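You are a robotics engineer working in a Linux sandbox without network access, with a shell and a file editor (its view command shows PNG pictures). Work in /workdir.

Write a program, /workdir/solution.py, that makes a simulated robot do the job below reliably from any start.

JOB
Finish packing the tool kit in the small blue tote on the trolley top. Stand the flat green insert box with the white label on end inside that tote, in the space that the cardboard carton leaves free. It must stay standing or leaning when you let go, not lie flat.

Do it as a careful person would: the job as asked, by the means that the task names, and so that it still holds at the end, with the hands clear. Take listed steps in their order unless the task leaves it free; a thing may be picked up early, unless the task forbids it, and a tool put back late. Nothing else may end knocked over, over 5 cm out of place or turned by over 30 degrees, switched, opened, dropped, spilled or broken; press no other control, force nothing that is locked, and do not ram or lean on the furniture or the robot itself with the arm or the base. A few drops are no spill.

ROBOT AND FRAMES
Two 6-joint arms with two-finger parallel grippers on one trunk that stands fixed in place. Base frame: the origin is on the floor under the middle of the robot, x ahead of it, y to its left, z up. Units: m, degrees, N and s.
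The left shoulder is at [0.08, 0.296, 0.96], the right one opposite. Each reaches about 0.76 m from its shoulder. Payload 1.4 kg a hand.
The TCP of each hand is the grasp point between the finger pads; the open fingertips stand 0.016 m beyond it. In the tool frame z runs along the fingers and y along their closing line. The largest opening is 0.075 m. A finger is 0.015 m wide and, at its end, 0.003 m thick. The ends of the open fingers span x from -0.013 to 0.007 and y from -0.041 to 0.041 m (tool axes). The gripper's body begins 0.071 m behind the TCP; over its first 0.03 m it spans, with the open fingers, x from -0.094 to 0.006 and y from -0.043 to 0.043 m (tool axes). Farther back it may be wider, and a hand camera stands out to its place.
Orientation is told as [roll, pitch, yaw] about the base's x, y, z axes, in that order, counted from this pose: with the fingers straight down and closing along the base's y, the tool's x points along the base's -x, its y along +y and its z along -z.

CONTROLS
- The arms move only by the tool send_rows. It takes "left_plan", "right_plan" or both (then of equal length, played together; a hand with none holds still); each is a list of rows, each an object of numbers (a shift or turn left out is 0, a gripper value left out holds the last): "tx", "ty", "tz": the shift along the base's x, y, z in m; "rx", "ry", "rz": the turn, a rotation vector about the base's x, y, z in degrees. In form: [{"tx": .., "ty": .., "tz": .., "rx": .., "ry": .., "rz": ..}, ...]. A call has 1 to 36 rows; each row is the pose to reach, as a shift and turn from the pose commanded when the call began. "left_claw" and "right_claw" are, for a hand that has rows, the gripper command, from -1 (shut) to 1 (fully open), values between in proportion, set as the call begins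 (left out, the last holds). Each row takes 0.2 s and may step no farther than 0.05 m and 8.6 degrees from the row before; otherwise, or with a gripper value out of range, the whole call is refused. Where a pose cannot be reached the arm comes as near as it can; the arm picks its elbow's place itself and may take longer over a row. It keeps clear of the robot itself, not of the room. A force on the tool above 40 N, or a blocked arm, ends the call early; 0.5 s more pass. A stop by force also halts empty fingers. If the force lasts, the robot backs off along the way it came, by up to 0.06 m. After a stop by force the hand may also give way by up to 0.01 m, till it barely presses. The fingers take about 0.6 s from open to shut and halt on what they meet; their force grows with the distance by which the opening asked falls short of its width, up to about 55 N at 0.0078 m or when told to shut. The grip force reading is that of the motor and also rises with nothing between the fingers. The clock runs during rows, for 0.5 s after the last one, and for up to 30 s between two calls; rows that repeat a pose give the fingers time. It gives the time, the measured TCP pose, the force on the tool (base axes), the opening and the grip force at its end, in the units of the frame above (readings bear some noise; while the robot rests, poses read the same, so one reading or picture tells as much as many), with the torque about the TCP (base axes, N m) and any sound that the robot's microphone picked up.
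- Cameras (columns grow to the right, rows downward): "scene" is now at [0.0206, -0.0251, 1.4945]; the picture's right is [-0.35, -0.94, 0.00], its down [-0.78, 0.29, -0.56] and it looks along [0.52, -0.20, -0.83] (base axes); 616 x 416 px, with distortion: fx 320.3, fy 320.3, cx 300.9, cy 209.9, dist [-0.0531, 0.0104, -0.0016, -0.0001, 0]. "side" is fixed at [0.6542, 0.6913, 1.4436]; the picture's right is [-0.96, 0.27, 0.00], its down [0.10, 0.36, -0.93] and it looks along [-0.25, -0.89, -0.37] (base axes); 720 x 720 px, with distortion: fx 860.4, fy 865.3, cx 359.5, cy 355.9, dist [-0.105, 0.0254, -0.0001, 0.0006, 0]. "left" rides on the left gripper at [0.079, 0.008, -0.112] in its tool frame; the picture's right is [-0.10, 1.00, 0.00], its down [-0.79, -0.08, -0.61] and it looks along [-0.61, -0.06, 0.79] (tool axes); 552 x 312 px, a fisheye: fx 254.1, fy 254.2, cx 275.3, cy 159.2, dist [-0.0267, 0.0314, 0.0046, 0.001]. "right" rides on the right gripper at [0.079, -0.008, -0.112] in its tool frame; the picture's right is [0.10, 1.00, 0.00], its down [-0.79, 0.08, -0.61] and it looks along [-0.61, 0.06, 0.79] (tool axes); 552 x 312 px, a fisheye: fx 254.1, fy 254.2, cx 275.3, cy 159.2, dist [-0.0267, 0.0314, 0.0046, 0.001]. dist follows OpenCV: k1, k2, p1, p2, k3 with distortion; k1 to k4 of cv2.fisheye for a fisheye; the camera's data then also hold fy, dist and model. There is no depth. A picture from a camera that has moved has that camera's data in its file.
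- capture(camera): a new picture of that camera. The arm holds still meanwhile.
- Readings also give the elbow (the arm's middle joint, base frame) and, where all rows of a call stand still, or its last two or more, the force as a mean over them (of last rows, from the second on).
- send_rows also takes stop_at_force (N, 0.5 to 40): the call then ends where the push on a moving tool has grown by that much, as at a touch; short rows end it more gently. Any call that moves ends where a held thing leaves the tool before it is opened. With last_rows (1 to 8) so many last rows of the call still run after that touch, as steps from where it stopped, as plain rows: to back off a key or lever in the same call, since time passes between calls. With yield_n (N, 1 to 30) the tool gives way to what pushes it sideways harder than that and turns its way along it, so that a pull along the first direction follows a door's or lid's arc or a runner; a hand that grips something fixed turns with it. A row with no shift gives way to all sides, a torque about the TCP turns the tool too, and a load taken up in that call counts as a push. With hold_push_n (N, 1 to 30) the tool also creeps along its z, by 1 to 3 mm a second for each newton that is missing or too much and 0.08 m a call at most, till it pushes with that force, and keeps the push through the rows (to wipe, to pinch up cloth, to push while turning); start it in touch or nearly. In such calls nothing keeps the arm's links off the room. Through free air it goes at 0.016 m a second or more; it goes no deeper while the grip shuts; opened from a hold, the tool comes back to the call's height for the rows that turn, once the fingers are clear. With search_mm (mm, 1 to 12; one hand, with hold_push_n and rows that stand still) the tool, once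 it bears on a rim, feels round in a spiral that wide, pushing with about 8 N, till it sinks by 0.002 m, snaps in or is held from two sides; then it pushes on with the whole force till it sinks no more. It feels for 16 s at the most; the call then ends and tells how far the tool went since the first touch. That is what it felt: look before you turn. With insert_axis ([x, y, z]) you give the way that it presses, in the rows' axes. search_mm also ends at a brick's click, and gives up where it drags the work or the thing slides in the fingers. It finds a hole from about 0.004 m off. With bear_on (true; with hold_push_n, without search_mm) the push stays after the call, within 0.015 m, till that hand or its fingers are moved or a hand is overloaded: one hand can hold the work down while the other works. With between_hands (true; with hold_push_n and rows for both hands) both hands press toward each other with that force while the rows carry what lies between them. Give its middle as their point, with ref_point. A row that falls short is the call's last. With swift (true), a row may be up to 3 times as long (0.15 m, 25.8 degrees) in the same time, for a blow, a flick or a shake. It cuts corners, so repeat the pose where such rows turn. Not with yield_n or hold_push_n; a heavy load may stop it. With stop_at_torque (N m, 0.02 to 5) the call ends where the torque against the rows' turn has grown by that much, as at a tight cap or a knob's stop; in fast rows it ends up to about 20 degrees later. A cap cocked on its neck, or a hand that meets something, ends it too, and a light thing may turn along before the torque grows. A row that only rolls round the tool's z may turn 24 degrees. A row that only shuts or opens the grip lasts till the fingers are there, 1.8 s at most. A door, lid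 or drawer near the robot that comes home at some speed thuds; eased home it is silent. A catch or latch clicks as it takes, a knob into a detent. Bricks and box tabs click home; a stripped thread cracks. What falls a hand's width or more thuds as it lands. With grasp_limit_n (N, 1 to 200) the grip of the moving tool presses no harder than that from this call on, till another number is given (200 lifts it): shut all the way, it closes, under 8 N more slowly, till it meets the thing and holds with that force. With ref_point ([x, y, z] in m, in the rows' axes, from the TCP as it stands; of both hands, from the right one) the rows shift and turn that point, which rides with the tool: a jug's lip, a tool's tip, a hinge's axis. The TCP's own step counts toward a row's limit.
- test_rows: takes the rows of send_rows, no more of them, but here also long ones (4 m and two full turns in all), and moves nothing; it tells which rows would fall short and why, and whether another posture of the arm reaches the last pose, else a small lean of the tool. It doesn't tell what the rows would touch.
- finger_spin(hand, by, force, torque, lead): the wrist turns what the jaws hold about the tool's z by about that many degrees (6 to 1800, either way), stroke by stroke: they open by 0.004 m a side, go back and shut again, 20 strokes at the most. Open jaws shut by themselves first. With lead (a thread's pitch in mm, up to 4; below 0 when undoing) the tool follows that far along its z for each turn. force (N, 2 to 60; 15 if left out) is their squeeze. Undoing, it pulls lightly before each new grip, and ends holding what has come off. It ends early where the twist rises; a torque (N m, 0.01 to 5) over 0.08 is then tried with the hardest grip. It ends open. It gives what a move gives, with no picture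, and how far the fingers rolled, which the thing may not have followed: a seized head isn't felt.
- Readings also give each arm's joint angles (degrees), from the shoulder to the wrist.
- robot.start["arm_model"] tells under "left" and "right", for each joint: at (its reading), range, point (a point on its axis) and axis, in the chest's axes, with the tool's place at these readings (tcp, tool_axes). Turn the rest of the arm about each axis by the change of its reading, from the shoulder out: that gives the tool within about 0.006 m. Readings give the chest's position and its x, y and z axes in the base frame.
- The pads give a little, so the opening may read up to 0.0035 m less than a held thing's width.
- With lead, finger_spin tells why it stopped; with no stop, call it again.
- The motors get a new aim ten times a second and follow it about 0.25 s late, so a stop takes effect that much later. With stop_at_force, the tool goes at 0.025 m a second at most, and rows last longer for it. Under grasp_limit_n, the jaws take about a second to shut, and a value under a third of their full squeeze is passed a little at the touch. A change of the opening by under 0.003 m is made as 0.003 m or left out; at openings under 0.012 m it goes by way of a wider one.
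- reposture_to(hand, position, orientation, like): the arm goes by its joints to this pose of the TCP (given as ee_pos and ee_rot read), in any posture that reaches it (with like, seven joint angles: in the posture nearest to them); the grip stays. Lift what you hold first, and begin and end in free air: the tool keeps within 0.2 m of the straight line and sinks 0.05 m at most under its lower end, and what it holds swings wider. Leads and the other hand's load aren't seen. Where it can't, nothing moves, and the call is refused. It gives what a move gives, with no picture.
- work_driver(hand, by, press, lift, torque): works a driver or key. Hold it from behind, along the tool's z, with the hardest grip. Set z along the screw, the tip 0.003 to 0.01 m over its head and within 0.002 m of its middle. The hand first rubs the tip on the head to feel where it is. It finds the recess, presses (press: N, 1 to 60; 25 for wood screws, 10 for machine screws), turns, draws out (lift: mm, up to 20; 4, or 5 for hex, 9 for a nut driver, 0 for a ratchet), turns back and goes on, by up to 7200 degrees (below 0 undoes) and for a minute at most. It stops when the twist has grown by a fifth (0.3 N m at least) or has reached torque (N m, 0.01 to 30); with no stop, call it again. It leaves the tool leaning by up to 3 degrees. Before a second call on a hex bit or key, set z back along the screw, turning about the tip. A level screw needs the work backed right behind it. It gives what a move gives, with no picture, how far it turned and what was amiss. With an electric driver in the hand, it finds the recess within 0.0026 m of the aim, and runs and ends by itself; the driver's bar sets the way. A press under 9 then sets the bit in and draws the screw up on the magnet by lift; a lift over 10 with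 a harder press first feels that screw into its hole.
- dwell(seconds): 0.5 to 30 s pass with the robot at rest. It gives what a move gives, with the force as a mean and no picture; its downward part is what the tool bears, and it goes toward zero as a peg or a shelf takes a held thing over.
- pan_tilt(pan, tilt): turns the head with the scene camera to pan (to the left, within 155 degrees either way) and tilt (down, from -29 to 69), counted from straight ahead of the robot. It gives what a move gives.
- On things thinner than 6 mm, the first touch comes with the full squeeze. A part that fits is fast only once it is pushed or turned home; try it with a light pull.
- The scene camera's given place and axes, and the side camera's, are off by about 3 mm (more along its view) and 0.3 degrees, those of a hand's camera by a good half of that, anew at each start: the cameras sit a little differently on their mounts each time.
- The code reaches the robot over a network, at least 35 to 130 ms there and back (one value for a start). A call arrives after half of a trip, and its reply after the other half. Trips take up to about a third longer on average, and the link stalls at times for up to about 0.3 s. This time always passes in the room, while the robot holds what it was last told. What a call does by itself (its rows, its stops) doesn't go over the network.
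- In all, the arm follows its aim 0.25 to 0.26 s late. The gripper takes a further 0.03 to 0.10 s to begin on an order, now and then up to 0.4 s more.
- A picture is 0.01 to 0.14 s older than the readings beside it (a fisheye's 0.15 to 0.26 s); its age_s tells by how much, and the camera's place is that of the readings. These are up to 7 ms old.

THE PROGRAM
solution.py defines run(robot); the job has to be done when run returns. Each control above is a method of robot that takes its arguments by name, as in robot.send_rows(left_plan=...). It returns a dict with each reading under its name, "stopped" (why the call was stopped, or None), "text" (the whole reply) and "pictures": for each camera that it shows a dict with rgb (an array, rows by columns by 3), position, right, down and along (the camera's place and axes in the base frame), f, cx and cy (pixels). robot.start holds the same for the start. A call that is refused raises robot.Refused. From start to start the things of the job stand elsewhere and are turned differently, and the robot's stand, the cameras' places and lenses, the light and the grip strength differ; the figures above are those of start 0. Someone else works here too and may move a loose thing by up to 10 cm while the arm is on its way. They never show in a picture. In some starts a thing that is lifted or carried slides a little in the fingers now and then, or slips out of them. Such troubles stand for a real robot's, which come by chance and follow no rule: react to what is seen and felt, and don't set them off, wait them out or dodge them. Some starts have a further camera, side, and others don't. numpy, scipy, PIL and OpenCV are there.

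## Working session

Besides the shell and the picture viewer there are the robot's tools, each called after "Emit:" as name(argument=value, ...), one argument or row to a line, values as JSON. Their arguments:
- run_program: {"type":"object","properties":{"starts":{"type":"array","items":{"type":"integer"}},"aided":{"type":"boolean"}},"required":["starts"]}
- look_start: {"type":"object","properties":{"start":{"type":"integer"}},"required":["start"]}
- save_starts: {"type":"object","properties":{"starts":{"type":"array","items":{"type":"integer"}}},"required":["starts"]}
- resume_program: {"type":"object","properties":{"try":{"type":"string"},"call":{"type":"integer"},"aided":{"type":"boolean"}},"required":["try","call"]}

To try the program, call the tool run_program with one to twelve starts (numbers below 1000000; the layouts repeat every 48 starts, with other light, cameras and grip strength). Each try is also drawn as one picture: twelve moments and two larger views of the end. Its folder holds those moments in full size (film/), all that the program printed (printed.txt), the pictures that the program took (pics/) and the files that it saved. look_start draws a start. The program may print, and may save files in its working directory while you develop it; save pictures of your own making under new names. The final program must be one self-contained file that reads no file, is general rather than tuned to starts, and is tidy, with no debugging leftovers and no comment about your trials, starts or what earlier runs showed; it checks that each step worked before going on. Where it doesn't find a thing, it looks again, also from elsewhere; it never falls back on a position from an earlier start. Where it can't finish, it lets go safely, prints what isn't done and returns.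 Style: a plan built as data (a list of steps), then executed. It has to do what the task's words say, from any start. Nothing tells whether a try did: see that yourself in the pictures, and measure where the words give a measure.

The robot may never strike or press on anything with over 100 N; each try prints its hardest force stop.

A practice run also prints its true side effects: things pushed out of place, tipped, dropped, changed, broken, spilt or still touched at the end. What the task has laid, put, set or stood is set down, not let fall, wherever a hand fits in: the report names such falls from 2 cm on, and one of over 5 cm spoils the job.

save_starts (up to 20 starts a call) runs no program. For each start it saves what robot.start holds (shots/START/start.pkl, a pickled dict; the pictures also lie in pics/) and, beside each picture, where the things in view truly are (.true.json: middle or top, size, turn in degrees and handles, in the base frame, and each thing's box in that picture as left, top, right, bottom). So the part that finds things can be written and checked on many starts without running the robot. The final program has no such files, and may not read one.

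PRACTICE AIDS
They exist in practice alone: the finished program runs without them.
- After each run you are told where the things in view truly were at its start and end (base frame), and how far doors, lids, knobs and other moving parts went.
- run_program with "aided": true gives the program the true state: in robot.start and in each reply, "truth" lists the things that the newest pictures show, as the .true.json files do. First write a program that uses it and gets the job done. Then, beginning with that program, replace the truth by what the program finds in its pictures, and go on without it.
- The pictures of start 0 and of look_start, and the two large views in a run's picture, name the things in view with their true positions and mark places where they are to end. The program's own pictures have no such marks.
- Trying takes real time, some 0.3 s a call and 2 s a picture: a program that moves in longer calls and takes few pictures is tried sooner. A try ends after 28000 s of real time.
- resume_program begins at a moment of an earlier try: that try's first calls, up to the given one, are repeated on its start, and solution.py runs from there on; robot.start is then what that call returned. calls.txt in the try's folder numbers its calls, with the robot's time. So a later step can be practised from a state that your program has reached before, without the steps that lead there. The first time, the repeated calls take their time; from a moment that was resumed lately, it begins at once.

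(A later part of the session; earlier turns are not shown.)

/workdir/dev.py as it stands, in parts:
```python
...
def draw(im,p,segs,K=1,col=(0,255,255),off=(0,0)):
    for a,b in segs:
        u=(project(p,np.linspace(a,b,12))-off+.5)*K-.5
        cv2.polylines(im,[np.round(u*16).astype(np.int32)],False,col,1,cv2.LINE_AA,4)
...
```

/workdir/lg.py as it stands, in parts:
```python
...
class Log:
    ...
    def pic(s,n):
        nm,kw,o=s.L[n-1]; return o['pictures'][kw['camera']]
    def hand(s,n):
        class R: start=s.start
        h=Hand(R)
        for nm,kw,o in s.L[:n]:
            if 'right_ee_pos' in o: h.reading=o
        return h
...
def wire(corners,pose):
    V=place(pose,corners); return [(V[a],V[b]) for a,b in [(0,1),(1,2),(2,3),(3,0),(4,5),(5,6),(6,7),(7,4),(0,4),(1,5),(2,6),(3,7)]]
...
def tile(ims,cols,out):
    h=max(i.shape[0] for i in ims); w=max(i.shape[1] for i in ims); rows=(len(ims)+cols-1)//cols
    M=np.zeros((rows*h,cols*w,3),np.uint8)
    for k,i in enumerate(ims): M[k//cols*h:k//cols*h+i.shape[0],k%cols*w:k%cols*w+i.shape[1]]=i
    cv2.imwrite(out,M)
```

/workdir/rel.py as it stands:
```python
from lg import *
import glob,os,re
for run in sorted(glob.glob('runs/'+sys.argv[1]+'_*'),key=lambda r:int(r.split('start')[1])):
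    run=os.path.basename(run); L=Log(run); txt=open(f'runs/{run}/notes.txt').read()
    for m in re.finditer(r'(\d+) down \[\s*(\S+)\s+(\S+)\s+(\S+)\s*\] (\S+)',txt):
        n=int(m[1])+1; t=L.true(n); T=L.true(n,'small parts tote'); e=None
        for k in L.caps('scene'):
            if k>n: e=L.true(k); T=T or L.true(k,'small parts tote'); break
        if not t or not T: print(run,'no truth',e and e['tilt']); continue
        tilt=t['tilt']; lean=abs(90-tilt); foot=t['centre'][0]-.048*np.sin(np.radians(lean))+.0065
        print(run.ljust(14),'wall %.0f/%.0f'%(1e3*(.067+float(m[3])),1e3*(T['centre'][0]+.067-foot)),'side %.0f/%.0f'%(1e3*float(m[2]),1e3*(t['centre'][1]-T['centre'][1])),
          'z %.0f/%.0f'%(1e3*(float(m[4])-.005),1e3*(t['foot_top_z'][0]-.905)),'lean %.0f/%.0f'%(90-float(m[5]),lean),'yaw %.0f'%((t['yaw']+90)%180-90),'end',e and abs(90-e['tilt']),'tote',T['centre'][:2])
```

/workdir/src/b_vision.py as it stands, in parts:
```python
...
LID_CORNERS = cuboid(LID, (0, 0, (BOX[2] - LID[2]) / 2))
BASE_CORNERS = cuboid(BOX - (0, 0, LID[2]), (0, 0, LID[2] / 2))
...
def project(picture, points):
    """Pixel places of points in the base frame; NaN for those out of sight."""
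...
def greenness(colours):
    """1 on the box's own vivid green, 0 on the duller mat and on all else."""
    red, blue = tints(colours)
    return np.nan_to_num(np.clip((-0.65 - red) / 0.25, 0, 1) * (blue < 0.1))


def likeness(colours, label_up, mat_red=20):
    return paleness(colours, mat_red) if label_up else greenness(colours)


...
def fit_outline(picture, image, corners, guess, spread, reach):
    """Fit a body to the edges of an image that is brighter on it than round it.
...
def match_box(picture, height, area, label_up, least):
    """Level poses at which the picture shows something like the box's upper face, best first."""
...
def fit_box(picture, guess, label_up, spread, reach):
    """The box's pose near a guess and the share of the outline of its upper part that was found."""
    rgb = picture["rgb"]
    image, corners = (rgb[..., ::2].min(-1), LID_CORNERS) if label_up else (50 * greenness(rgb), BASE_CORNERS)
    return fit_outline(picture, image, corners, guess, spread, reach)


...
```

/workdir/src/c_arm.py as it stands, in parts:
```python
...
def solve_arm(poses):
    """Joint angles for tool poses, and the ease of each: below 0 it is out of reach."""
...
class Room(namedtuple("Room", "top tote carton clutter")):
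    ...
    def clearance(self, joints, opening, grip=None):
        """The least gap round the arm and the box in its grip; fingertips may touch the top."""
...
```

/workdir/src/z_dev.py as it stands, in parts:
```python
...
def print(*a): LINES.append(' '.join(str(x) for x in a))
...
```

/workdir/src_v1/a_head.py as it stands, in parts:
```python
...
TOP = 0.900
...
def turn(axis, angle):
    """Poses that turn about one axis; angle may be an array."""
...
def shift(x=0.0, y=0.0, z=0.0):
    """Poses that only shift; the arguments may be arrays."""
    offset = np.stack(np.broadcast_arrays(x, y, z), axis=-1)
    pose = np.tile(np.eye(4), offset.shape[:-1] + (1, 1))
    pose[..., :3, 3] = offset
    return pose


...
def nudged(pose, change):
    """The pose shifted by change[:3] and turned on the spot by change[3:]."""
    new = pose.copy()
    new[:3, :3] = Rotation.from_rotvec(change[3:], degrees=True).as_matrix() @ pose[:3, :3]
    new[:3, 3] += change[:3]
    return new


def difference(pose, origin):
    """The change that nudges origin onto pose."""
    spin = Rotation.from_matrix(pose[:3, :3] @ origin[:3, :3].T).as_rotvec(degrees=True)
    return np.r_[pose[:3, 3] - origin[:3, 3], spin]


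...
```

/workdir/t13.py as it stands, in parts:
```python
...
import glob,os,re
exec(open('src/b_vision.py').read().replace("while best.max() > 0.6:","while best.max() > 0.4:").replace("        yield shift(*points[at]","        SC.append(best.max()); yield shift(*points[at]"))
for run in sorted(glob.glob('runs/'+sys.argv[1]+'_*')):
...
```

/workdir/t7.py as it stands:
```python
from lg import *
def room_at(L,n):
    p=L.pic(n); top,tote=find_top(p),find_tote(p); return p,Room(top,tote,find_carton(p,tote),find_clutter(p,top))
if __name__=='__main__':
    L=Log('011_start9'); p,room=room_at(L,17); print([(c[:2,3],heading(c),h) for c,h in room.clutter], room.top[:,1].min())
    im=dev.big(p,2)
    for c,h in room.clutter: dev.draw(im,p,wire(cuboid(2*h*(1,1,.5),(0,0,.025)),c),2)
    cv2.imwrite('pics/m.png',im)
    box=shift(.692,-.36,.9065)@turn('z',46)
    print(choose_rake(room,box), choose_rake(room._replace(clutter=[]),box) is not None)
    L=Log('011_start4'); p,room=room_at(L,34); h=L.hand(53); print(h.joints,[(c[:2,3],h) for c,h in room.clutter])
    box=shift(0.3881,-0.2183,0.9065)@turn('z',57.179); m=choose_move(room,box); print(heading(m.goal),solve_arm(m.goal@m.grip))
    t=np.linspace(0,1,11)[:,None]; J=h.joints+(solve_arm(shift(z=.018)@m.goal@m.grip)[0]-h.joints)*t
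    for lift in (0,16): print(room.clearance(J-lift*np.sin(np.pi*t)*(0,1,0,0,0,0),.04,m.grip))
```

Emit:
run_program(
  starts=[2,3,6,8,9,12,13,14,15,16,17,19],
  aided=true,
)

```text
start 2: the program ran to its end; ended at 76 s after 51 calls; force stops 0; side effects: none; picture: runs/014_start2/film.png
truly, at the start (base frame, m): carbide insert box middle [0.585, -0.386, 0.906], turned 178.0 degrees; small parts tote middle [0.6, -0.031, 0.95], turned -90.0 degrees; circlips carton middle [0.6, -0.086, 0.925], turned -90.0 degrees; ring gauge middle [0.5, 0.335, 0.528], turned -90.0 degrees; steel bush middle [0.55, -0.255, 0.54], turned -90.0 degrees; hand tap middle [0.479, -0.148, 0.526], turned 60.0 degrees; flange nut middle [0.48, 0.135, 0.528], turned -90.0 degrees; hand tap middle [0.548, 0.203, 0.524], turned 40.0 degrees
truly, at the end (base frame, m): carbide insert box middle [0.645, 0.005, 0.953], turned 0.0 degrees; small parts tote middle [0.6, -0.031, 0.95], turned -90.0 degrees; ring gauge middle [0.5, 0.335, 0.528], turned -90.0 degrees; flange nut middle [0.48, 0.135, 0.528], turned -90.0 degrees; hand tap middle [0.548, 0.203, 0.524], turned 40.0 degrees
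carry stand The job is done

start 3: the program ran to its end; ended at 91 s after 68 calls; force stops 0; side effects: none; picture: runs/014_start3/film.png
truly, at the start (base frame, m): carbide insert box middle [0.488, -0.259, 0.906], turned 130.0 degrees; small parts tote middle [0.5, -0.031, 0.95], turned -90.0 degrees; circlips carton middle [0.5, -0.086, 0.925], turned -90.0 degrees; twist drill middle [0.806, -0.185, 0.94], turned -104.0 degrees; gauge case middle [0.8, -0.15, 0.917], turned -90.0 degrees
truly, at the end (base frame, m): carbide insert box middle [0.546, 0.011, 0.953], turned 1.0 degrees; small parts tote middle [0.5, -0.031, 0.95], turned -90.0 degrees; circlips carton middle [0.5, -0.086, 0.925], turned -90.0 degrees
carry !find_it_with_the carry stand The job is done

start 6: the program ran to its end; ended at 218 s after 156 calls; force stops 0; side effects: none; picture: runs/014_start6/film.png
truly, at the start (base frame, m): carbide insert box middle [0.593, -0.221, 0.906], turned 143.0 degrees; small parts tote middle [0.55, -0.031, 0.95], turned -90.0 degrees; circlips carton middle [0.55, -0.086, 0.925], turned -90.0 degrees; hand tap middle [0.429, -0.148, 0.526], turned 60.0 degrees; flange nut middle [0.43, 0.135, 0.528], turned -90.0 degrees; ring gauge middle [0.45, 0.335, 0.528], turned -90.0 degrees; steel bush middle [0.5, -0.255, 0.54], turned -90.0 degrees; hand tap middle [0.498, 0.203, 0.524], turned 40.0 degrees
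truly, at the end (base frame, m): carbide insert box middle [0.598, 0.02, 0.953], turned -177.0 degrees; small parts tote middle [0.553, -0.023, 0.95], turned -90.0 degrees; flange nut middle [0.43, 0.135, 0.528], turned -90.0 degrees; ring gauge middle [0.45, 0.335, 0.528], turned -90.0 degrees; circlips carton middle [0.552, -0.079, 0.925], turned -90.0 degrees; hand tap middle [0.498, 0.203, 0.524], turned 40.0 degrees
carry !close_in_on_it:_ carry SLIP !carry_the_box_to carry stand SLIP !tip_it_upright_o carry(down) !find_it_with_the carry(down) SLIP !carry_the_box_to carry stand The job is done

start 8: the program ran to its end; ended at 114 s after 87 calls; force stops 0; side effects: none; picture: runs/014_start8/film.png
truly, at the start (base frame, m): carbide insert box middle [0.666, -0.35, 0.906], turned 37.0 degrees; small parts tote middle [0.55, -0.081, 0.95], turned -90.0 degrees; circlips carton middle [0.55, -0.136, 0.925], turned -90.0 degrees; hand tap middle [0.429, -0.198, 0.526], turned 60.0 degrees; ring gauge middle [0.45, 0.285, 0.528], turned -90.0 degrees; steel bush middle [0.5, -0.305, 0.54], turned -90.0 degrees; flange nut middle [0.43, 0.085, 0.528], turned -90.0 degrees; hand tap middle [0.498, 0.153, 0.524], turned 40.0 degrees
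truly, at the end (base frame, m): carbide insert box middle [0.597, -0.036, 0.953], turned 180.0 degrees; small parts tote middle [0.55, -0.081, 0.95], turned -90.0 degrees; ring gauge middle [0.45, 0.285, 0.528], turned -90.0 degrees; flange nut middle [0.43, 0.085, 0.528], turned -90.0 degrees; hand tap middle [0.498, 0.153, 0.524], turned 40.0 degrees; circlips carton middle [0.55, -0.136, 0.925], turned -90.0 degrees
carry carry stand The job is done

start 9: the program ran to its end; ended at 93 s after 73 calls; force stops 0; side effects: none; picture: runs/014_start9/film.png
truly, at the start (base frame, m): carbide insert box middle [0.6, -0.366, 0.906], turned 48.0 degrees; small parts tote middle [0.55, -0.031, 0.95], turned -90.0 degrees; circlips carton middle [0.55, -0.086, 0.925], turned -90.0 degrees; ring gauge middle [0.45, 0.335, 0.528], turned -90.0 degrees; hand tap middle [0.429, -0.148, 0.526], turned 60.0 degrees; steel bush middle [0.5, -0.255, 0.54], turned -90.0 degrees; flange nut middle [0.43, 0.135, 0.528], turned -90.0 degrees; hand tap middle [0.498, 0.203, 0.524], turned 40.0 degrees
truly, at the end (base frame, m): carbide insert box middle [0.597, 0.012, 0.953], turned -178.0 degrees; small parts tote middle [0.55, -0.031, 0.95], turned -90.0 degrees; ring gauge middle [0.45, 0.335, 0.528], turned -90.0 degrees; flange nut middle [0.43, 0.135, 0.528], turned -90.0 degrees; hand tap middle [0.498, 0.203, 0.524], turned 40.0 degrees; circlips carton middle [0.55, -0.086, 0.925], turned -90.0 degrees
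carry stand The job is done

start 12: the program ran to its end; ended at 83 s after 64 calls; force stops 0; side effects: none; picture: runs/014_start12/film.png
truly, at the start (base frame, m): carbide insert box middle [0.597, -0.222, 0.906], turned -129.0 degrees; small parts tote middle [0.5, -0.031, 0.95], turned -90.0 degrees; circlips carton middle [0.5, -0.086, 0.925], turned -90.0 degrees; twist drill middle [0.806, -0.185, 0.94], turned -104.0 degrees; gauge case middle [0.8, -0.15, 0.917], turned -90.0 degrees
truly, at the end (base frame, m): carbide insert box middle [0.546, 0.015, 0.953], turned 0.0 degrees; small parts tote middle [0.5, -0.031, 0.95], turned -90.0 degrees; circlips carton middle [0.5, -0.086, 0.925], turned -90.0 degrees
carry stand The job is done

start 13: the program ran to its end; ended at 93 s after 76 calls; force stops 0; side effects: none; picture: runs/014_start13/film.png
truly, at the start (base frame, m): carbide insert box middle [0.499, -0.389, 0.906], turned -121.0 degrees; small parts tote middle [0.55, -0.081, 0.95], turned -90.0 degrees; circlips carton middle [0.55, -0.136, 0.925], turned -90.0 degrees; hand tap middle [0.429, -0.198, 0.526], turned 60.0 degrees; ring gauge middle [0.45, 0.285, 0.528], turned -90.0 degrees; steel bush middle [0.5, -0.305, 0.54], turned -90.0 degrees; flange nut middle [0.43, 0.085, 0.528], turned -90.0 degrees; hand tap middle [0.498, 0.153, 0.524], turned 40.0 degrees
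truly, at the end (base frame, m): carbide insert box middle [0.596, -0.039, 0.953], turned 1.0 degrees; small parts tote middle [0.55, -0.081, 0.95], turned -90.0 degrees; ring gauge middle [0.45, 0.285, 0.528], turned -90.0 degrees; circlips carton middle [0.55, -0.136, 0.925], turned -90.0 degrees; flange nut middle [0.43, 0.085, 0.528], turned -90.0 degrees; hand tap middle [0.498, 0.153, 0.524], turned 40.0 degrees
carry stand The job is done

start 14: the program ran to its end; ended at 92 s after 63 calls; force stops 0; side effects: none; picture: runs/014_start14/film.png
truly, at the start (base frame, m): carbide insert box middle [0.549, -0.353, 0.906], turned 14.0 degrees; small parts tote middle [0.55, -0.031, 0.95], turned -90.0 degrees; circlips carton middle [0.55, -0.086, 0.925], turned -90.0 degrees; hand tap middle [0.429, -0.148, 0.526], turned 60.0 degrees; ring gauge middle [0.45, 0.335, 0.528], turned -90.0 degrees; flange nut middle [0.43, 0.135, 0.528], turned -90.0 degrees; steel bush middle [0.5, -0.255, 0.54], turned -90.0 degrees; hand tap middle [0.498, 0.203, 0.524], turned 40.0 degrees
truly, at the end (base frame, m): carbide insert box middle [0.597, 0.021, 0.953], turned -177.0 degrees; small parts tote middle [0.55, -0.031, 0.95], turned -90.0 degrees; ring gauge middle [0.45, 0.335, 0.528], turned -90.0 degrees; flange nut middle [0.43, 0.135, 0.528], turned -90.0 degrees; hand tap middle [0.498, 0.203, 0.524], turned 40.0 degrees; circlips carton middle [0.55, -0.086, 0.925], turned -90.0 degrees
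carry stand !close_in_on_it:_ stand The job is done

start 15: the program ran to its end; ended at 76 s after 58 calls; force stops 0; side effects: none; picture: runs/014_start15/film.png
truly, at the start (base frame, m): carbide insert box middle [0.504, -0.27, 0.906], turned -42.0 degrees; small parts tote middle [0.6, -0.031, 0.95], turned -90.0 degrees; circlips carton middle [0.6, -0.086, 0.925], turned -90.0 degrees; ring gauge middle [0.5, 0.335, 0.528], turned -90.0 degrees; steel bush middle [0.55, -0.255, 0.54], turned -90.0 degrees; hand tap middle [0.479, -0.148, 0.526], turned 60.0 degrees; flange nut middle [0.48, 0.135, 0.528], turned -90.0 degrees; hand tap middle [0.548, 0.203, 0.524], turned 40.0 degrees
truly, at the end (base frame, m): carbide insert box middle [0.647, -0.007, 0.953], turned 179.0 degrees; small parts tote middle [0.6, -0.031, 0.95], turned -90.0 degrees; ring gauge middle [0.5, 0.335, 0.528], turned -90.0 degrees; flange nut middle [0.48, 0.135, 0.528], turned -90.0 degrees; hand tap middle [0.548, 0.203, 0.524], turned 40.0 degrees
carry stand The job is done

start 16: the program ran to its end; ended at 89 s after 72 calls; force stops 0; side effects: none; picture: runs/014_start16/film.png
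truly, at the start (base frame, m): carbide insert box middle [0.473, -0.294, 0.906], turned -90.0 degrees; small parts tote middle [0.5, -0.081, 0.95], turned -90.0 degrees; drawing middle [0.712, 0.26, 0.9], its own corners [[0.542, 0.197, 0.9], [0.829, 0.121, 0.901], [0.882, 0.324, 0.9], [0.595, 0.4, 0.899]], 100% lying open; circlips carton middle [0.5, -0.136, 0.925], turned -90.0 degrees
truly, at the end (base frame, m): carbide insert box middle [0.547, -0.035, 0.953], turned -1.0 degrees; small parts tote middle [0.5, -0.081, 0.95], turned -90.0 degrees; circlips carton middle [0.5, -0.136, 0.925], turned -90.0 degrees; drawing middle [0.712, 0.26, 0.9], its own corners [[0.542, 0.197, 0.9], [0.829, 0.121, 0.901], [0.882, 0.324, 0.9], [0.595, 0.4, 0.899]], 100% lying open
carry stand The job is done

start 17: the program ran to its end; ended at 126 s after 83 calls; force stops 0; side effects: none; picture: runs/014_start17/film.png
truly, at the start (base frame, m): carbide insert box middle [0.668, -0.201, 0.906], turned 115.0 degrees; small parts tote middle [0.55, -0.031, 0.95], turned -90.0 degrees; circlips carton middle [0.55, -0.086, 0.925], turned -90.0 degrees; hand tap middle [0.429, -0.148, 0.526], turned 60.0 degrees; ring gauge middle [0.45, 0.335, 0.528], turned -90.0 degrees; flange nut middle [0.43, 0.135, 0.528], turned -90.0 degrees; steel bush middle [0.5, -0.255, 0.54], turned -90.0 degrees; hand tap middle [0.498, 0.203, 0.524], turned 40.0 degrees
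truly, at the end (base frame, m): carbide insert box middle [0.597, 0.016, 0.953], turned 0.0 degrees; small parts tote middle [0.55, -0.031, 0.95], turned -90.0 degrees; ring gauge middle [0.45, 0.335, 0.528], turned -90.0 degrees; flange nut middle [0.43, 0.135, 0.528], turned -90.0 degrees; hand tap middle [0.498, 0.203, 0.524], turned 40.0 degrees; circlips carton middle [0.55, -0.086, 0.925], turned -90.0 degrees
drag carry carry stand The job is done

start 19: the program ran to its end; ended at 75 s after 58 calls; force stops 0; side effects: none; picture: runs/014_start19/film.png
truly, at the start (base frame, m): carbide insert box middle [0.575, -0.402, 0.906], turned 131.0 degrees; small parts tote middle [0.6, -0.081, 0.95], turned -90.0 degrees; circlips carton middle [0.6, -0.136, 0.925], turned -90.0 degrees; ring gauge middle [0.5, 0.285, 0.528], turned -90.0 degrees; hand tap middle [0.479, -0.198, 0.526], turned 60.0 degrees; steel bush middle [0.55, -0.305, 0.54], turned -90.0 degrees
truly, at the end (base frame, m): carbide insert box middle [0.647, -0.039, 0.953], turned 0.0 degrees; small parts tote middle [0.6, -0.081, 0.95], turned -90.0 degrees; ring gauge middle [0.5, 0.285, 0.528], turned -90.0 degrees; circlips carton middle [0.6, -0.136, 0.925], turned -90.0 degrees
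carry stand The job is done
```

```bash
cd /workdir; python rel.py 014; grep -E "STOP|Trouble|MOVE|sight|miss|\[.*box" runs/014_start6/notes.txt | sed -E "s/  +/ /g; s/, \[0.9[0-9]*, [0-9.]*\]//; s/\('box', //" | cut -c1-135 | sed -n '12,62p'
```

```text
014_start2     wall 28/28 side 34/36 z 1/0 lean 14/12 yaw -5 end 18 tote [0.6, -0.031]
014_start3     wall 30/29 side 41/41 z -0/0 lean 15/14 yaw -2 end 17 tote [0.5, -0.031]
014_start6     wall 29/29 side 44/43 z -1/0 lean 15/14 yaw 2 end 16 tote [0.553, -0.023]
014_start8     wall 24/26 side 49/44 z 2/0 lean 12/12 yaw -5 end 15 tote [0.55, -0.081]
014_start9     wall 30/25 side 41/41 z -0/2 lean 16/13 yaw -2 end 14 tote [0.55, -0.031]
014_start12    wall 30/29 side 46/46 z 0/0 lean 16/15 yaw -2 end 17 tote [0.5, -0.031]
014_start13    wall 29/27 side 40/41 z -0/1 lean 15/14 yaw -1 end 16 tote [0.55, -0.081]
014_start14    wall 28/25 side 46/50 z -1/0 lean 15/13 yaw -5 end 14 tote [0.55, -0.031]
014_start15    wall 26/25 side 23/24 z -2/0 lean 13/13 yaw -3 end 15 tote [0.6, -0.031]
014_start16    wall 28/27 side 46/45 z 0/0 lean 15/14 yaw -2 end 16 tote [0.5, -0.081]
014_start17    wall 27/26 side 47/46 z 1/0 lean 15/14 yaw -3 end 15 tote [0.55, -0.031]
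014_start19    wall 27/25 side 43/42 z -1/0 lean 15/13 yaw -2 end 15 tote [0.6, -0.081]
 STOP 27 stopped in row 1 (right hand): the held thing left the tool; the commanded pose is now the measured one
Trouble: could not carry the box to a free place: the box is not in the fingers
 [28 scene] [0.527, -0.186, 0.906], 142.0, 0) ('tote', [0.55, -0.031], -90.0)
 34 MOVE carry True [ 0.534 -0.1834] 142.293 [-0.0275 0.0016 0.0153] [-0.342 -0.0982 -0.9345] [ 0.42 -0.27]
 36 sight 1.0 [-0.0074 0.0006 0.002 -0.7308 -1.3843 4.6603]
 39 miss 0.983 [ 0.0064 -0.0033 0.0189] [-0.0089 -0.0019 0.0053 -0.1244 -0.9978 4.4551]
 44 miss 0.981 [-0.001 -0.0016 0.0003] [-0.0097 -0.0031 0.004 -0.2324 -0.7294 4.5864]
 [55 scene] [0.425, -0.27, 0.906], 116.0, 0) ('tote', [0.55, -0.031], -90.0)
 55 MOVE stand True [ 0.4311 -0.2661] 115.738 [0.0362 0. 0.0126] [-0.3256 0. -0.9455] False
 57 sight 1.0 [-0.0039 0.0052 -0.0004 1.1098 -0.8167 4.7288]
 59 miss 0.948 [-0.0074 0.0011 0.0177] [-0.0034 0.0064 -0.0013 1.508 -1.082 5.2592]
 62 miss 0.958 [ 0.0005 0.0006 -0.0002] [-0.0026 0.006 -0.0002 1.4274 -1.2141 4.802 ]
 [65 right] [0.424, -0.275, 0.92], 117.0, 1) ('tote', [0.55, -0.031], -90.0)
 STOP 66 stopped in row 9 (right hand): the held thing left the tool; the commanded pose is now the measured one
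Trouble: could not tip it upright over the tote: stopped in row 9 (right hand): the held thing left the tool; the commanded pose is now
 [67 scene] [0.535, -0.182, 0.906], 101.0, 180) ('tote', [0.55, -0.031], -90.0)
 73 MOVE carry False [ 0.5427 -0.1799] 100.644 [-0.0046 0.0033 0.016 ] [ 0.2878 -0.2093 -0.9345] [ 0.42 -0.27]
 75 sight 0.576 [-0.005 0.0006 0.0026 4.0389 -0.1183 6.1726]
Trouble: could not find it with the hand's camera: the box is not where it was
 81 MOVE carry False [ 0.5427 -0.1802] 100.449 [-0.0046 0.0033 0.016 ] [ 0.2878 -0.2093 -0.9345] [ 0.42 -0.27]
 83 sight 0.697 [-0.005 0.0017 0.0062 9.0041 0.2245 5.2741]
 86 miss 0.865 [ 0.0124 -0.0059 0.0169] [-0.0063 -0.0025 0.008 8.2987 -1.0783 4.6641]
 92 miss 0.805 [-0.0019 -0.0029 0.0044] [-0.0089 -0.0021 0.0072 7.2372 -1.0619 5.0068]
 98 miss 0.822 [-0.0012 0.0007 -0.0005] [-0.009 -0.0006 0.0064 6.6325 -0.4701 5.3118]
 STOP 102 stopped in row 10 (right hand): the held thing left the tool; the commanded pose is now the measured one
Trouble: could not carry the box to a free place: stopped in row 10 (right hand): the held thing left the tool; the commanded pose is n
 [103 scene] [0.479, -0.222, 0.906], 61.0, 0) ('tote', [0.553, -0.023], -90.0)
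 109 MOVE carry True [ 0.4864 -0.2196] 62.763 [-0.0055 0. 0.0119] [ 0.342 0. -0.9397] [ 0.42 -0.245]
 111 sight 1.0 [-0.0015 0.0097 0.001 -0.2703 -2.327 4.2183]
 113 miss 0.96 [-0.0031 -0.0017 0.0254] [-0.0015 0.0083 -0.0014 0.1104 -1.697 3.6412]
 119 miss 0.931 [ 0.0027 -0.0015 0.0002] [-0.0017 0.0065 -0.0002 0.3965 -1.8268 3.335 ]
 [130 scene] [0.415, -0.254, 0.906], 70.0, 0) ('tote', [0.553, -0.023], -90.0)
 130 MOVE stand True [ 0.4223 -0.251 ] -109.998 [ 0.0362 -0. 0.0126] [-0.3256 0. -0.9455] False
 132 sight 1.0 [-0.0066 -0.0011 0.0019 1.1958 -0.9347 4.4856]
 134 miss 0.987 [-0.0105 0.0039 0.0192] [-0.0088 -0.0014 0.0034 1.383 -1.1925 4.5482]
 136 miss 0.989 [-0.0001 0.0008 0.0001] [-0.0102 -0.0015 0.0037 1.4942 -1.1914 4.4849]
 [140 right] [0.419, -0.249, 0.928], 72.0, 0) ('tote', [0.553, -0.023], -90.0)
 [142 right] [0.569, 0.024, 1.069], 121.0, 89, [1.02, 1.118]) ('tote', [0.553, -0.023], -90.0)
 [145 right] [0.588, 0.026, 1.026], 159.0, 85) ('tote', [0.553, -0.023], -90.0)
 [147 right] [0.588, 0.024, 1.007], 173.0, 82) ('tote', [0.553, -0.023], -90.0)
 [150 right] [0.596, 0.02, 0.953], -178.0, 76) ('tote', [0.553, -0.023], -90.0)
 [156 scene] [0.598, 0.02, 0.953], -177.0, 74) ('tote', [0.553, -0.023], -90.0)
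```

View /workdir/runs/014_start6/film.png

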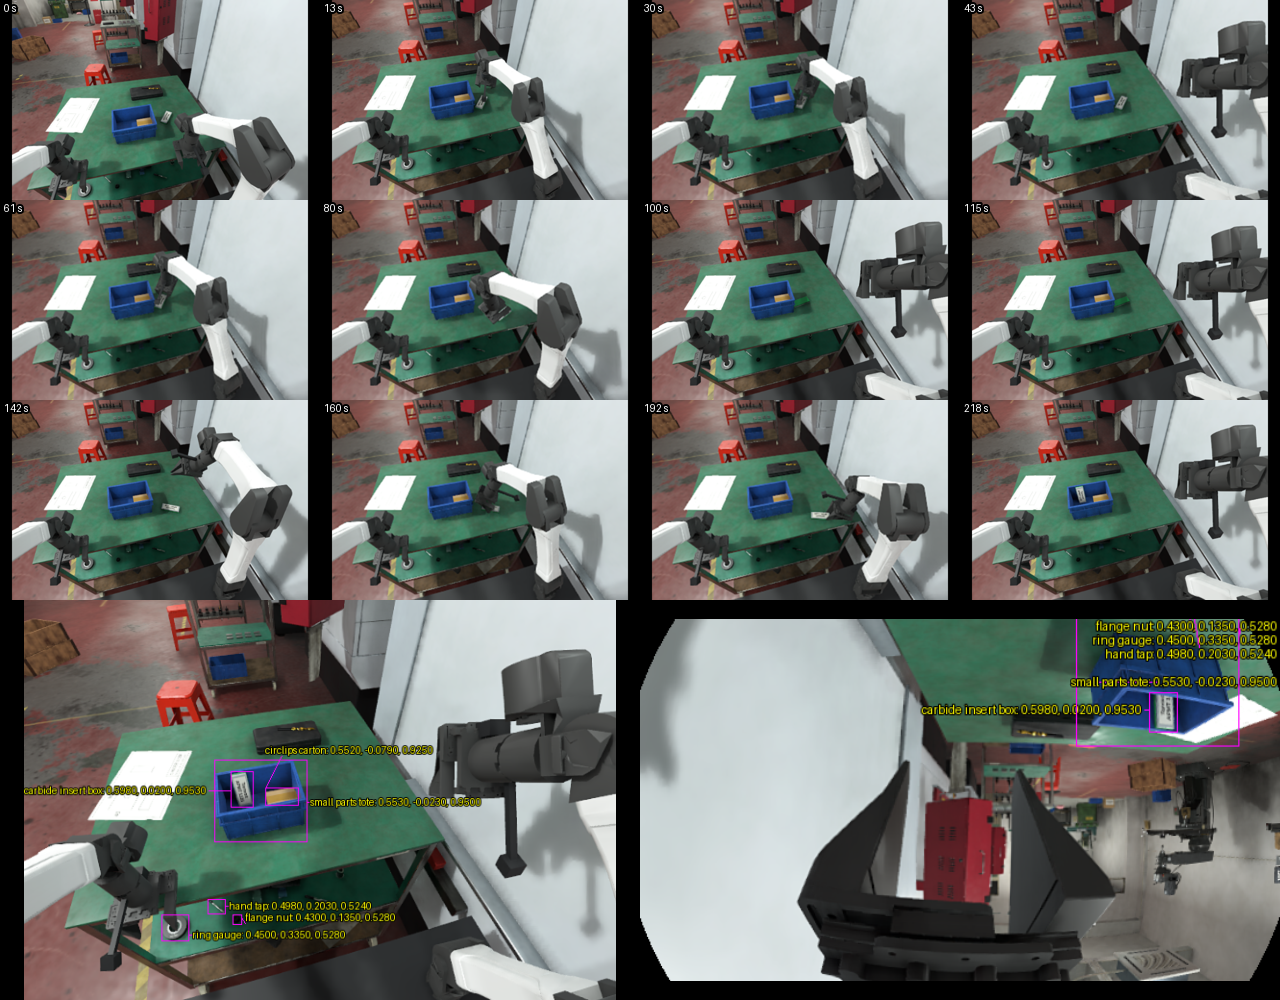

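```bash
cd /workdir && cat > t9.py <<'EOF'
from lg import *
L=Log('014_start6'); ims=[]
b=shift(.5427,-.18,.9065)@turn('z',100.5); x,y,z=b[:3,3]
for n in (75,83,86,98):
    p=L.pic(n); im=dev.big(p,3)
    gs=[b]+[g for h in (0,-.01,.01) for g in match_box(p,TOP+h,(x-.1,x+.1,y-.1,y+.1),False,.4)]
    f,s=max((fit_box(p,g,False,(0.02,0.02,0.008,4,4,10),10) for g in gs),key=lambda f:f[1]); print(n,s,difference(f,b))
    dev.draw(im,p,wire(BASE_CORNERS,f),3,(0,0,255)); c=project(p,f[:3,3]).astype(int)*3
    g=cv2.cvtColor(cv2.resize(np.uint8(255*greenness(p['rgb'])),None,fx=3,fy=3),cv2.COLOR_GRAY2BGR)
    y0,x0=max(c[1]-130,0),max(c[0]-270,0)
    ims+=[im[y0:y0+260,x0:x0+540],g[y0:y0+260,x0:x0+540]]
tile(ims,2,'pics/m.png')
EOF
python t9.py
```

```text
75 0.5909090909090909 [-0.0051  0.0008  0.0026  3.949  -0.1619  6.2995]
83 0.7121212121212122 [-0.0051  0.0018  0.0069  9.0459  0.2287  5.1776]
86 0.7727272727272727 [-0.0074 -0.0011  0.0075  2.409  -1.6105  3.9223]
98 0.7727272727272727 [-0.0097  0.0009  0.0079  1.9002  0.7903  4.6773]
```

View /workdir/pics/m.png

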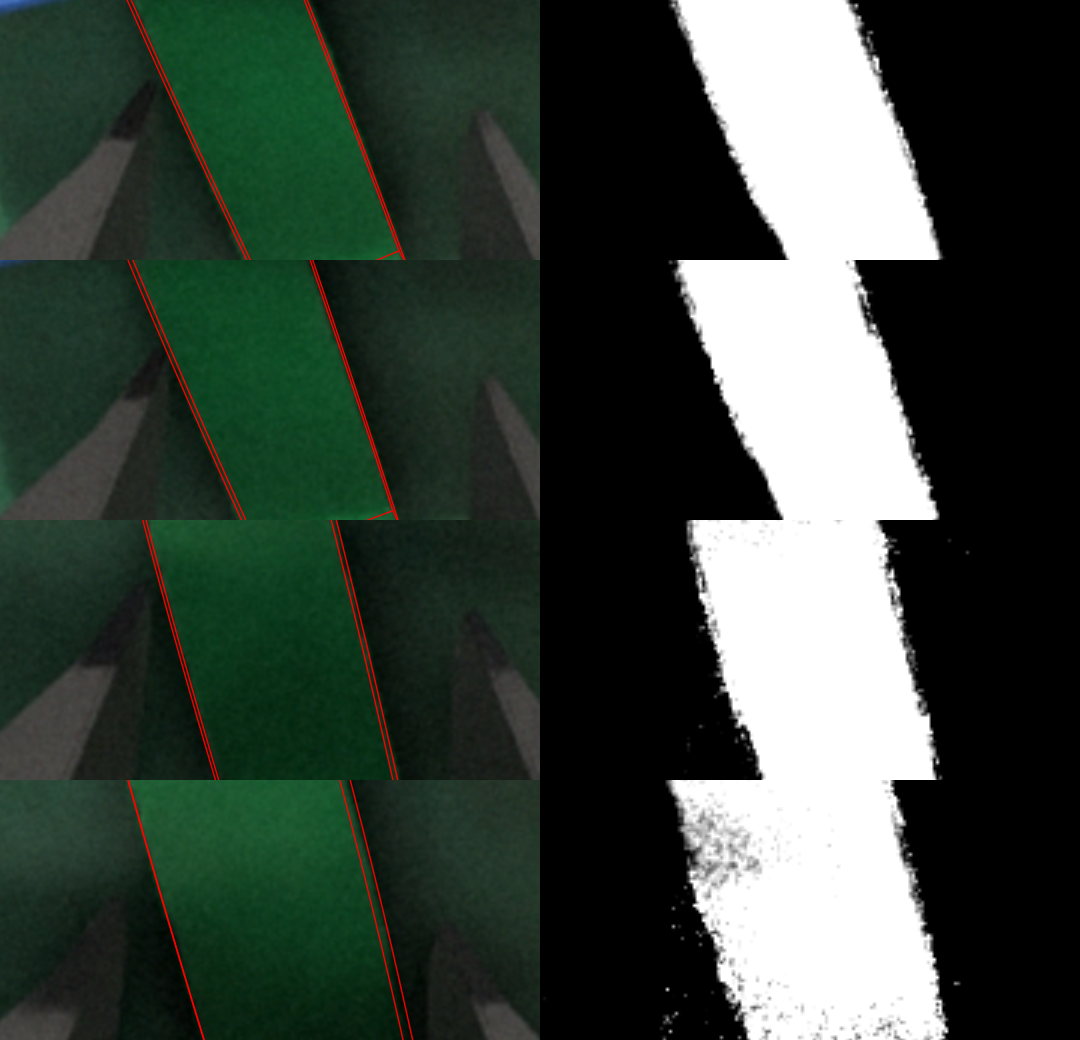

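```bash
cd /workdir && cat > t9.py <<'EOF'
from lg import *
L=Log('014_start6'); ims=[]
b=shift(.5427,-.18,.9065)@turn('z',100.5); x,y,z=b[:3,3]
for W in [(-1.2,1,-.3),(-1.5,1,0),(-1,1,0),(-.7,1,-.4),(-.5,1,-.2)]:
  out=[]
  for n in (75,83,86,92,98):
    p=L.pic(n); I=np.float32(p['rgb'])@np.float32(W)
    gs=[b]+[g for h in (0,-.01,.01) for g in match_box(p,TOP+h,(x-.1,x+.1,y-.1,y+.1),False,.4)]
    f,s=max((fit_outline(p,I,BASE_CORNERS,g,(0.02,0.02,0.008,4,4,10),10) for g in gs),key=lambda f:f[1]); d=difference(f,b)
    out.append('%.2f z%.0f r%.0f p%.0f'%(s,1e3*d[2],d[3],d[4]))
    if W[0]==-1.2 and n in (75,86,98):
        im=dev.big(p,1); dev.draw(im,p,wire(BASE_CORNERS,f),1,(0,0,255)); ims+=[im,cv2.cvtColor(np.uint8(np.clip(I*3+60,0,255)),cv2.COLOR_GRAY2BGR)]
  print(W,' | '.join(out))
tile(ims,2,'pics/m.png')
EOF
python t9.py
```

```text
(-1.2, 1, -0.3) 0.82 z-2 r3 p-1 | 0.83 z-2 r2 p-1 | 0.89 z4 r2 p-2 | 0.79 z5 r2 p-0 | 0.80 z5 r2 p-3
(-1.5, 1, 0) 0.85 z0 r1 p-3 | 0.82 z-1 r0 p-2 | 0.91 z3 r2 p-3 | 0.79 z4 r1 p-0 | 0.85 z5 r2 p-3
(-1, 1, 0) 0.79 z3 r1 p-3 | 0.79 z2 r1 p-3 | 0.98 z3 r1 p-3 | 0.92 z4 r1 p-2 | 0.95 z4 r1 p-4
(-0.7, 1, -0.4) 0.86 z1 r4 p-1 | 0.86 z2 r4 p-2 | 0.98 z3 r1 p-3 | 0.86 z4 r0 p-2 | 0.88 z4 r1 p-4
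(-0.5, 1, -0.2) 0.79 z3 r1 p-3 | 0.79 z3 r1 p-3 | 0.97 z3 r1 p-3 | 0.92 z3 r0 p-3 | 0.94 z4 r1 p-4
```

View /workdir/pics/m.png

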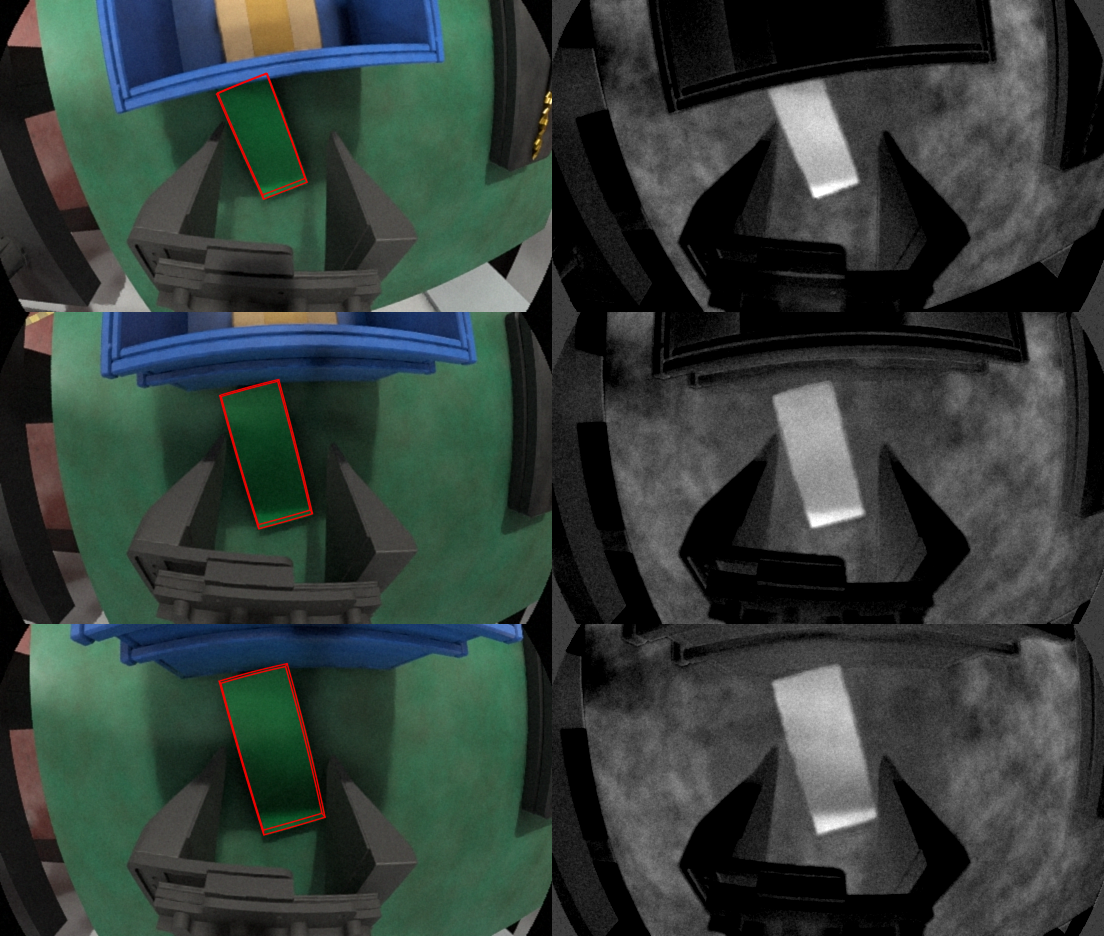

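```bash
cd /workdir && python - <<'EOF'
s=open('src/b_vision.py').read()
s=s.replace('''    rgb = picture["rgb"]
    image, corners = (rgb[..., ::2].min(-1), LID_CORNERS) if label_up else (50 * greenness(rgb), BASE_CORNERS)
''','''    rgb = np.float32(picture["rgb"])
    image, corners = (rgb[..., ::2].min(-1), LID_CORNERS) if label_up else (extra_green(rgb), BASE_CORNERS)
''')
s=s.replace("if label_up else greenness(colours)\n    hidden","if label_up else extra_green(colours)\n    hidden")
s=s.replace('''def likeness(''','''def extra_green(colours):
    return colours[..., 1] - np.maximum(colours[..., 0], 0.45 * colours[..., 2])


def likeness(''')
open('src/b_vision.py','w').write(s)
EOF
sed -n '/^98 /,/^10[3-9] /p' runs/014_start6/notes.txt | cut -c1-200; cat > t9.py <<'EOF'
from t7 import *
L=Log('014_start6'); p,room=room_at(L,81)
for n in range(99,104):
    nm,kw,o=L.L[n-1]; print(n,nm,len(kw.get('right_plan',[])),o.get('right_ee_pos'),o.get('right_ee_rot'),o.get('right_ft_force'),o.get('right_gripper_width'), room.clearance(L.hand(n).joints,.04))
h=L.hand(101); rows=L.L[101][1]['right_plan']
P=np.array([nudged(h.pose,np.array([r[k] for k in ('tx','ty','tz','rx','ry','rz')])) for r in rows])
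J=solve_arm(P)[0]; print(np.c_[P[:,:3,3],J.round(),room.clearance(J,.04)][:14])
EOF
python t9.py; grep -E "MOVE|set it down|scene" runs/014_start8/notes.txt runs/014_start17/notes.txt | cut -c1-190
```

```text
98 bring the fingers round it: t 132.7 [0.5313, -0.1893, 0.9274] [6.6, 27.1, -92.2] F [-1.4, -0.2, -1.5] w 0.0617 0.0 q [-0.4 39.3 72.8 59.5 63.4 95.5]
99 grasp the box: t 136.0 [0.5332, -0.1889, 0.9314] [7.7, 27.4, -91.7] F [2.7, -0.1, -0.1] w 0.0393 16.2 q [-0.4 39.  72.7 59.  63.  95.4]
101 lift it: t 138.2 [0.5336, -0.1841, 0.9515] [7.5, 26.3, -92.2] F [4.8, -2.1, -2.3] w 0.0393 16.3 q [ 0.5 38.2 68.8 63.3 64.4 96.6]
   STOP 102 stopped in row 10 (right hand): the held thing left the tool; the commanded pose is now the measured one
Trouble: could not carry the box to a free place: stopped in row 10 (right hand): the held thing left the tool; the commanded pose is now the measured one
      [103 scene] ('box', [0.479, -0.222, 0.906], 61.0, 0, [0.9, 0.913]) ('tote', [0.553, -0.023], -90.0)
105 open the fingers: t 143.9 [0.5056, -0.2269, 1.1228] [32.6, 24.5, -83.7] F [-1.8, 0.6, -0.1] w 0.0542 0.2 q [-5.3 15.9 68.9 64.3 63.2 93.2]
99 send_rows 4 [0.5332, -0.1889, 0.9314] [7.7, 27.4, -91.7] [2.7, -0.1, -0.1] 0.0393 0.030437277727081047
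100 send_rows 3 [0.5317, -0.1861, 0.9419] [6.5, 26.2, -92.6] [-0.1, -0.5, -3.1] 0.0393 0.0391352397960784
101 send_rows 2 [0.5336, -0.1841, 0.9515] [7.5, 26.3, -92.2] [4.8, -2.1, -2.3] 0.0393 0.037699176851638136
102 send_rows 30 [0.5056, -0.2271, 1.1227] [32.6, 24.5, -83.8] [-0.1, -0.4, 0.6] 0.0124 0.09641797813263848
103 capture 0 None None None None 0.09641797813263848
[[  0.5346  -0.1891   0.9695  -0.      36.      69.      63.      64.      97.       0.042 ]
 [  0.5345  -0.1938   0.987   -1.      34.      69.      63.      64.      96.       0.0466]
 [  0.5335  -0.1988   1.0044  -1.      31.      69.      63.      64.      96.       0.0515]
 [  0.5315  -0.204    1.0217  -2.      29.      69.      63.      64.      96.       0.0568]
 [  0.5285  -0.2094   1.0387  -3.      27.      69.      63.      65.      96.       0.0656]
 [  0.5246  -0.2149   1.0554  -3.      24.      70.      64.      65.      95.       0.0772]
 [  0.5197  -0.2206   1.0718  -4.      22.      70.      64.      65.      95.       0.0905]
 [  0.5139  -0.2264   1.0877  -5.      19.      71.      64.      65.      94.       0.0981]
 [  0.507   -0.2323   1.1031  -6.      17.      71.      64.      65.      93.       0.0944]
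 [  0.4992  -0.2383   1.1179  -6.      14.      72.      64.      65.      93.       0.0901]
 [  0.4903  -0.2444   1.1318  -7.      11.      72.      64.      65.      92.       0.0852]
 [  0.4804  -0.2505   1.1448  -8.       9.      73.      64.      65.      91.       0.0804]
 [  0.4695  -0.2569   1.1564  -9.       6.      74.      65.      65.      89.       0.0757]
 [  0.4575  -0.2634   1.166  -11.       3.      75.      65.      66.      88.       0.071 ]]
runs/014_start8/notes.txt:      [4 scene] ('box', [0.666, -0.35, 0.906], 37.0, 0, [0.9, 0.913]) ('tote', [0.55, -0.081], -90.0)
runs/014_start8/notes.txt:   4 MOVE carry True [ 0.6684 -0.3448] 36.311 [-0.0427  0.0035  0.0113] [ 0.604  -0.2198 -0.766 ] [ 0.42  -0.245]
runs/014_start8/notes.txt:18 set it down: t 28.4 [0.4085, -0.2827, 0.9097] [-1.5, -41.6, 56.4] F [-1.0, 0.4, 3.3] w 0.0403 16.2 q [ -8.4   4.8 120.2  32.7  53.9 -56.9]
runs/014_start8/notes.txt:      [23 scene] ('box', [0.431, -0.245, 0.906], 60.0, 0, [0.9, 0.913]) ('tote', [0.55, -0.081], -90.0)
runs/014_start8/notes.txt:   23 MOVE carry True [ 0.435  -0.2412] 60.648 [-0.008   0.      0.0119] [ 0.5    0.    -0.866] [ 0.42  -0.245]
runs/014_start8/notes.txt:53 set it down: t 65.9 [0.4185, -0.2531, 0.9151] [-1.1, -30.7, 75.7] F [1.3, 0.5, 2.7] w 0.0394 16.8 q [  0.3  14.6 103.4  52.2  60.7 -72.4]
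runs/014_start8/notes.txt:      [58 scene] ('box', [0.417, -0.259, 0.906], 75.0, 0, [0.9, 0.913]) ('tote', [0.55, -0.081], -90.0)
runs/014_start8/notes.txt:   58 MOVE stand True [ 0.4214 -0.2542] -104.958 [ 0.0362 -0.      0.0126] [-0.3256  0.     -0.9455] False
runs/014_start8/notes.txt:      [87 scene] ('box', [0.597, -0.036, 0.953], 180.0, 75, [0.905, 1.001]) ('tote', [0.55, -0.081], -90.0)
runs/014_start17/notes.txt:      [4 scene] ('box', [0.668, -0.201, 0.906], 115.0, 0, [0.9, 0.913]) ('tote', [0.55, -0.031], -90.0)
runs/014_start17/notes.txt:   4 MOVE drag True [ 0.6678 -0.1993] 115.934 [0.0029 0.0109 0.0268] [-0.183  -0.683  -0.7071] [ 0.5971 -0.27  ]
runs/014_start17/notes.txt:      [16 scene] ('box', [0.609, -0.261, 0.906], 123.0, 0, [0.9, 0.913]) ('tote', [0.55, -0.031], -90.0)
runs/014_start17/notes.txt:   16 MOVE carry True [ 0.6088 -0.261 ] 123.703 [-0.0083  0.0035  0.0113] [-0.604  -0.2198 -0.766 ] [ 0.42 -0.27]
runs/014_start17/notes.txt:33 set it down: t 51.5 [0.4241, -0.279, 0.9164] [1.0, -41.0, -40.8] F [-0.4, -0.3, 0.8] w 0.0392 19.9 q [ 12.6   4.5 119.5  27.8 121.1  45.1]
runs/014_start17/notes.txt:      [38 scene] ('box', [0.415, -0.271, 0.906], 139.0, 0, [0.9, 0.913]) ('tote', [0.55, -0.031], -90.0)
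runs/014_start17/notes.txt:   38 MOVE carry True [ 0.4119 -0.2699] 139.617 [ 0.0028 -0.      0.0115] [-0.1736  0.     -0.9848] [ 0.42 -0.27]
runs/014_start17/notes.txt:51 set it down: t 76.8 [0.4182, -0.2688, 0.9187] [1.1, -10.5, -60.3] F [-0.4, 0.5, 1.4] w 0.0392 19.6 q [ 2.9 19.2 94.9 60.1 98.9 62.7]
runs/014_start17/notes.txt:      [56 scene] ('box', [0.419, -0.27, 0.906], 121.0, 0, [0.9, 0.913]) ('tote', [0.55, -0.031], -90.0)
runs/014_start17/notes.txt:   56 MOVE stand True [ 0.4165 -0.269 ] 121.517 [0.0362 0.     0.0126] [-0.3256  0.     -0.9455] False
runs/014_start17/notes.txt:      [83 scene] ('box', [0.597, 0.016, 0.953], 0.0, 75, [0.905, 1.001]) ('tote', [0.55, -0.031], -90.0)
```

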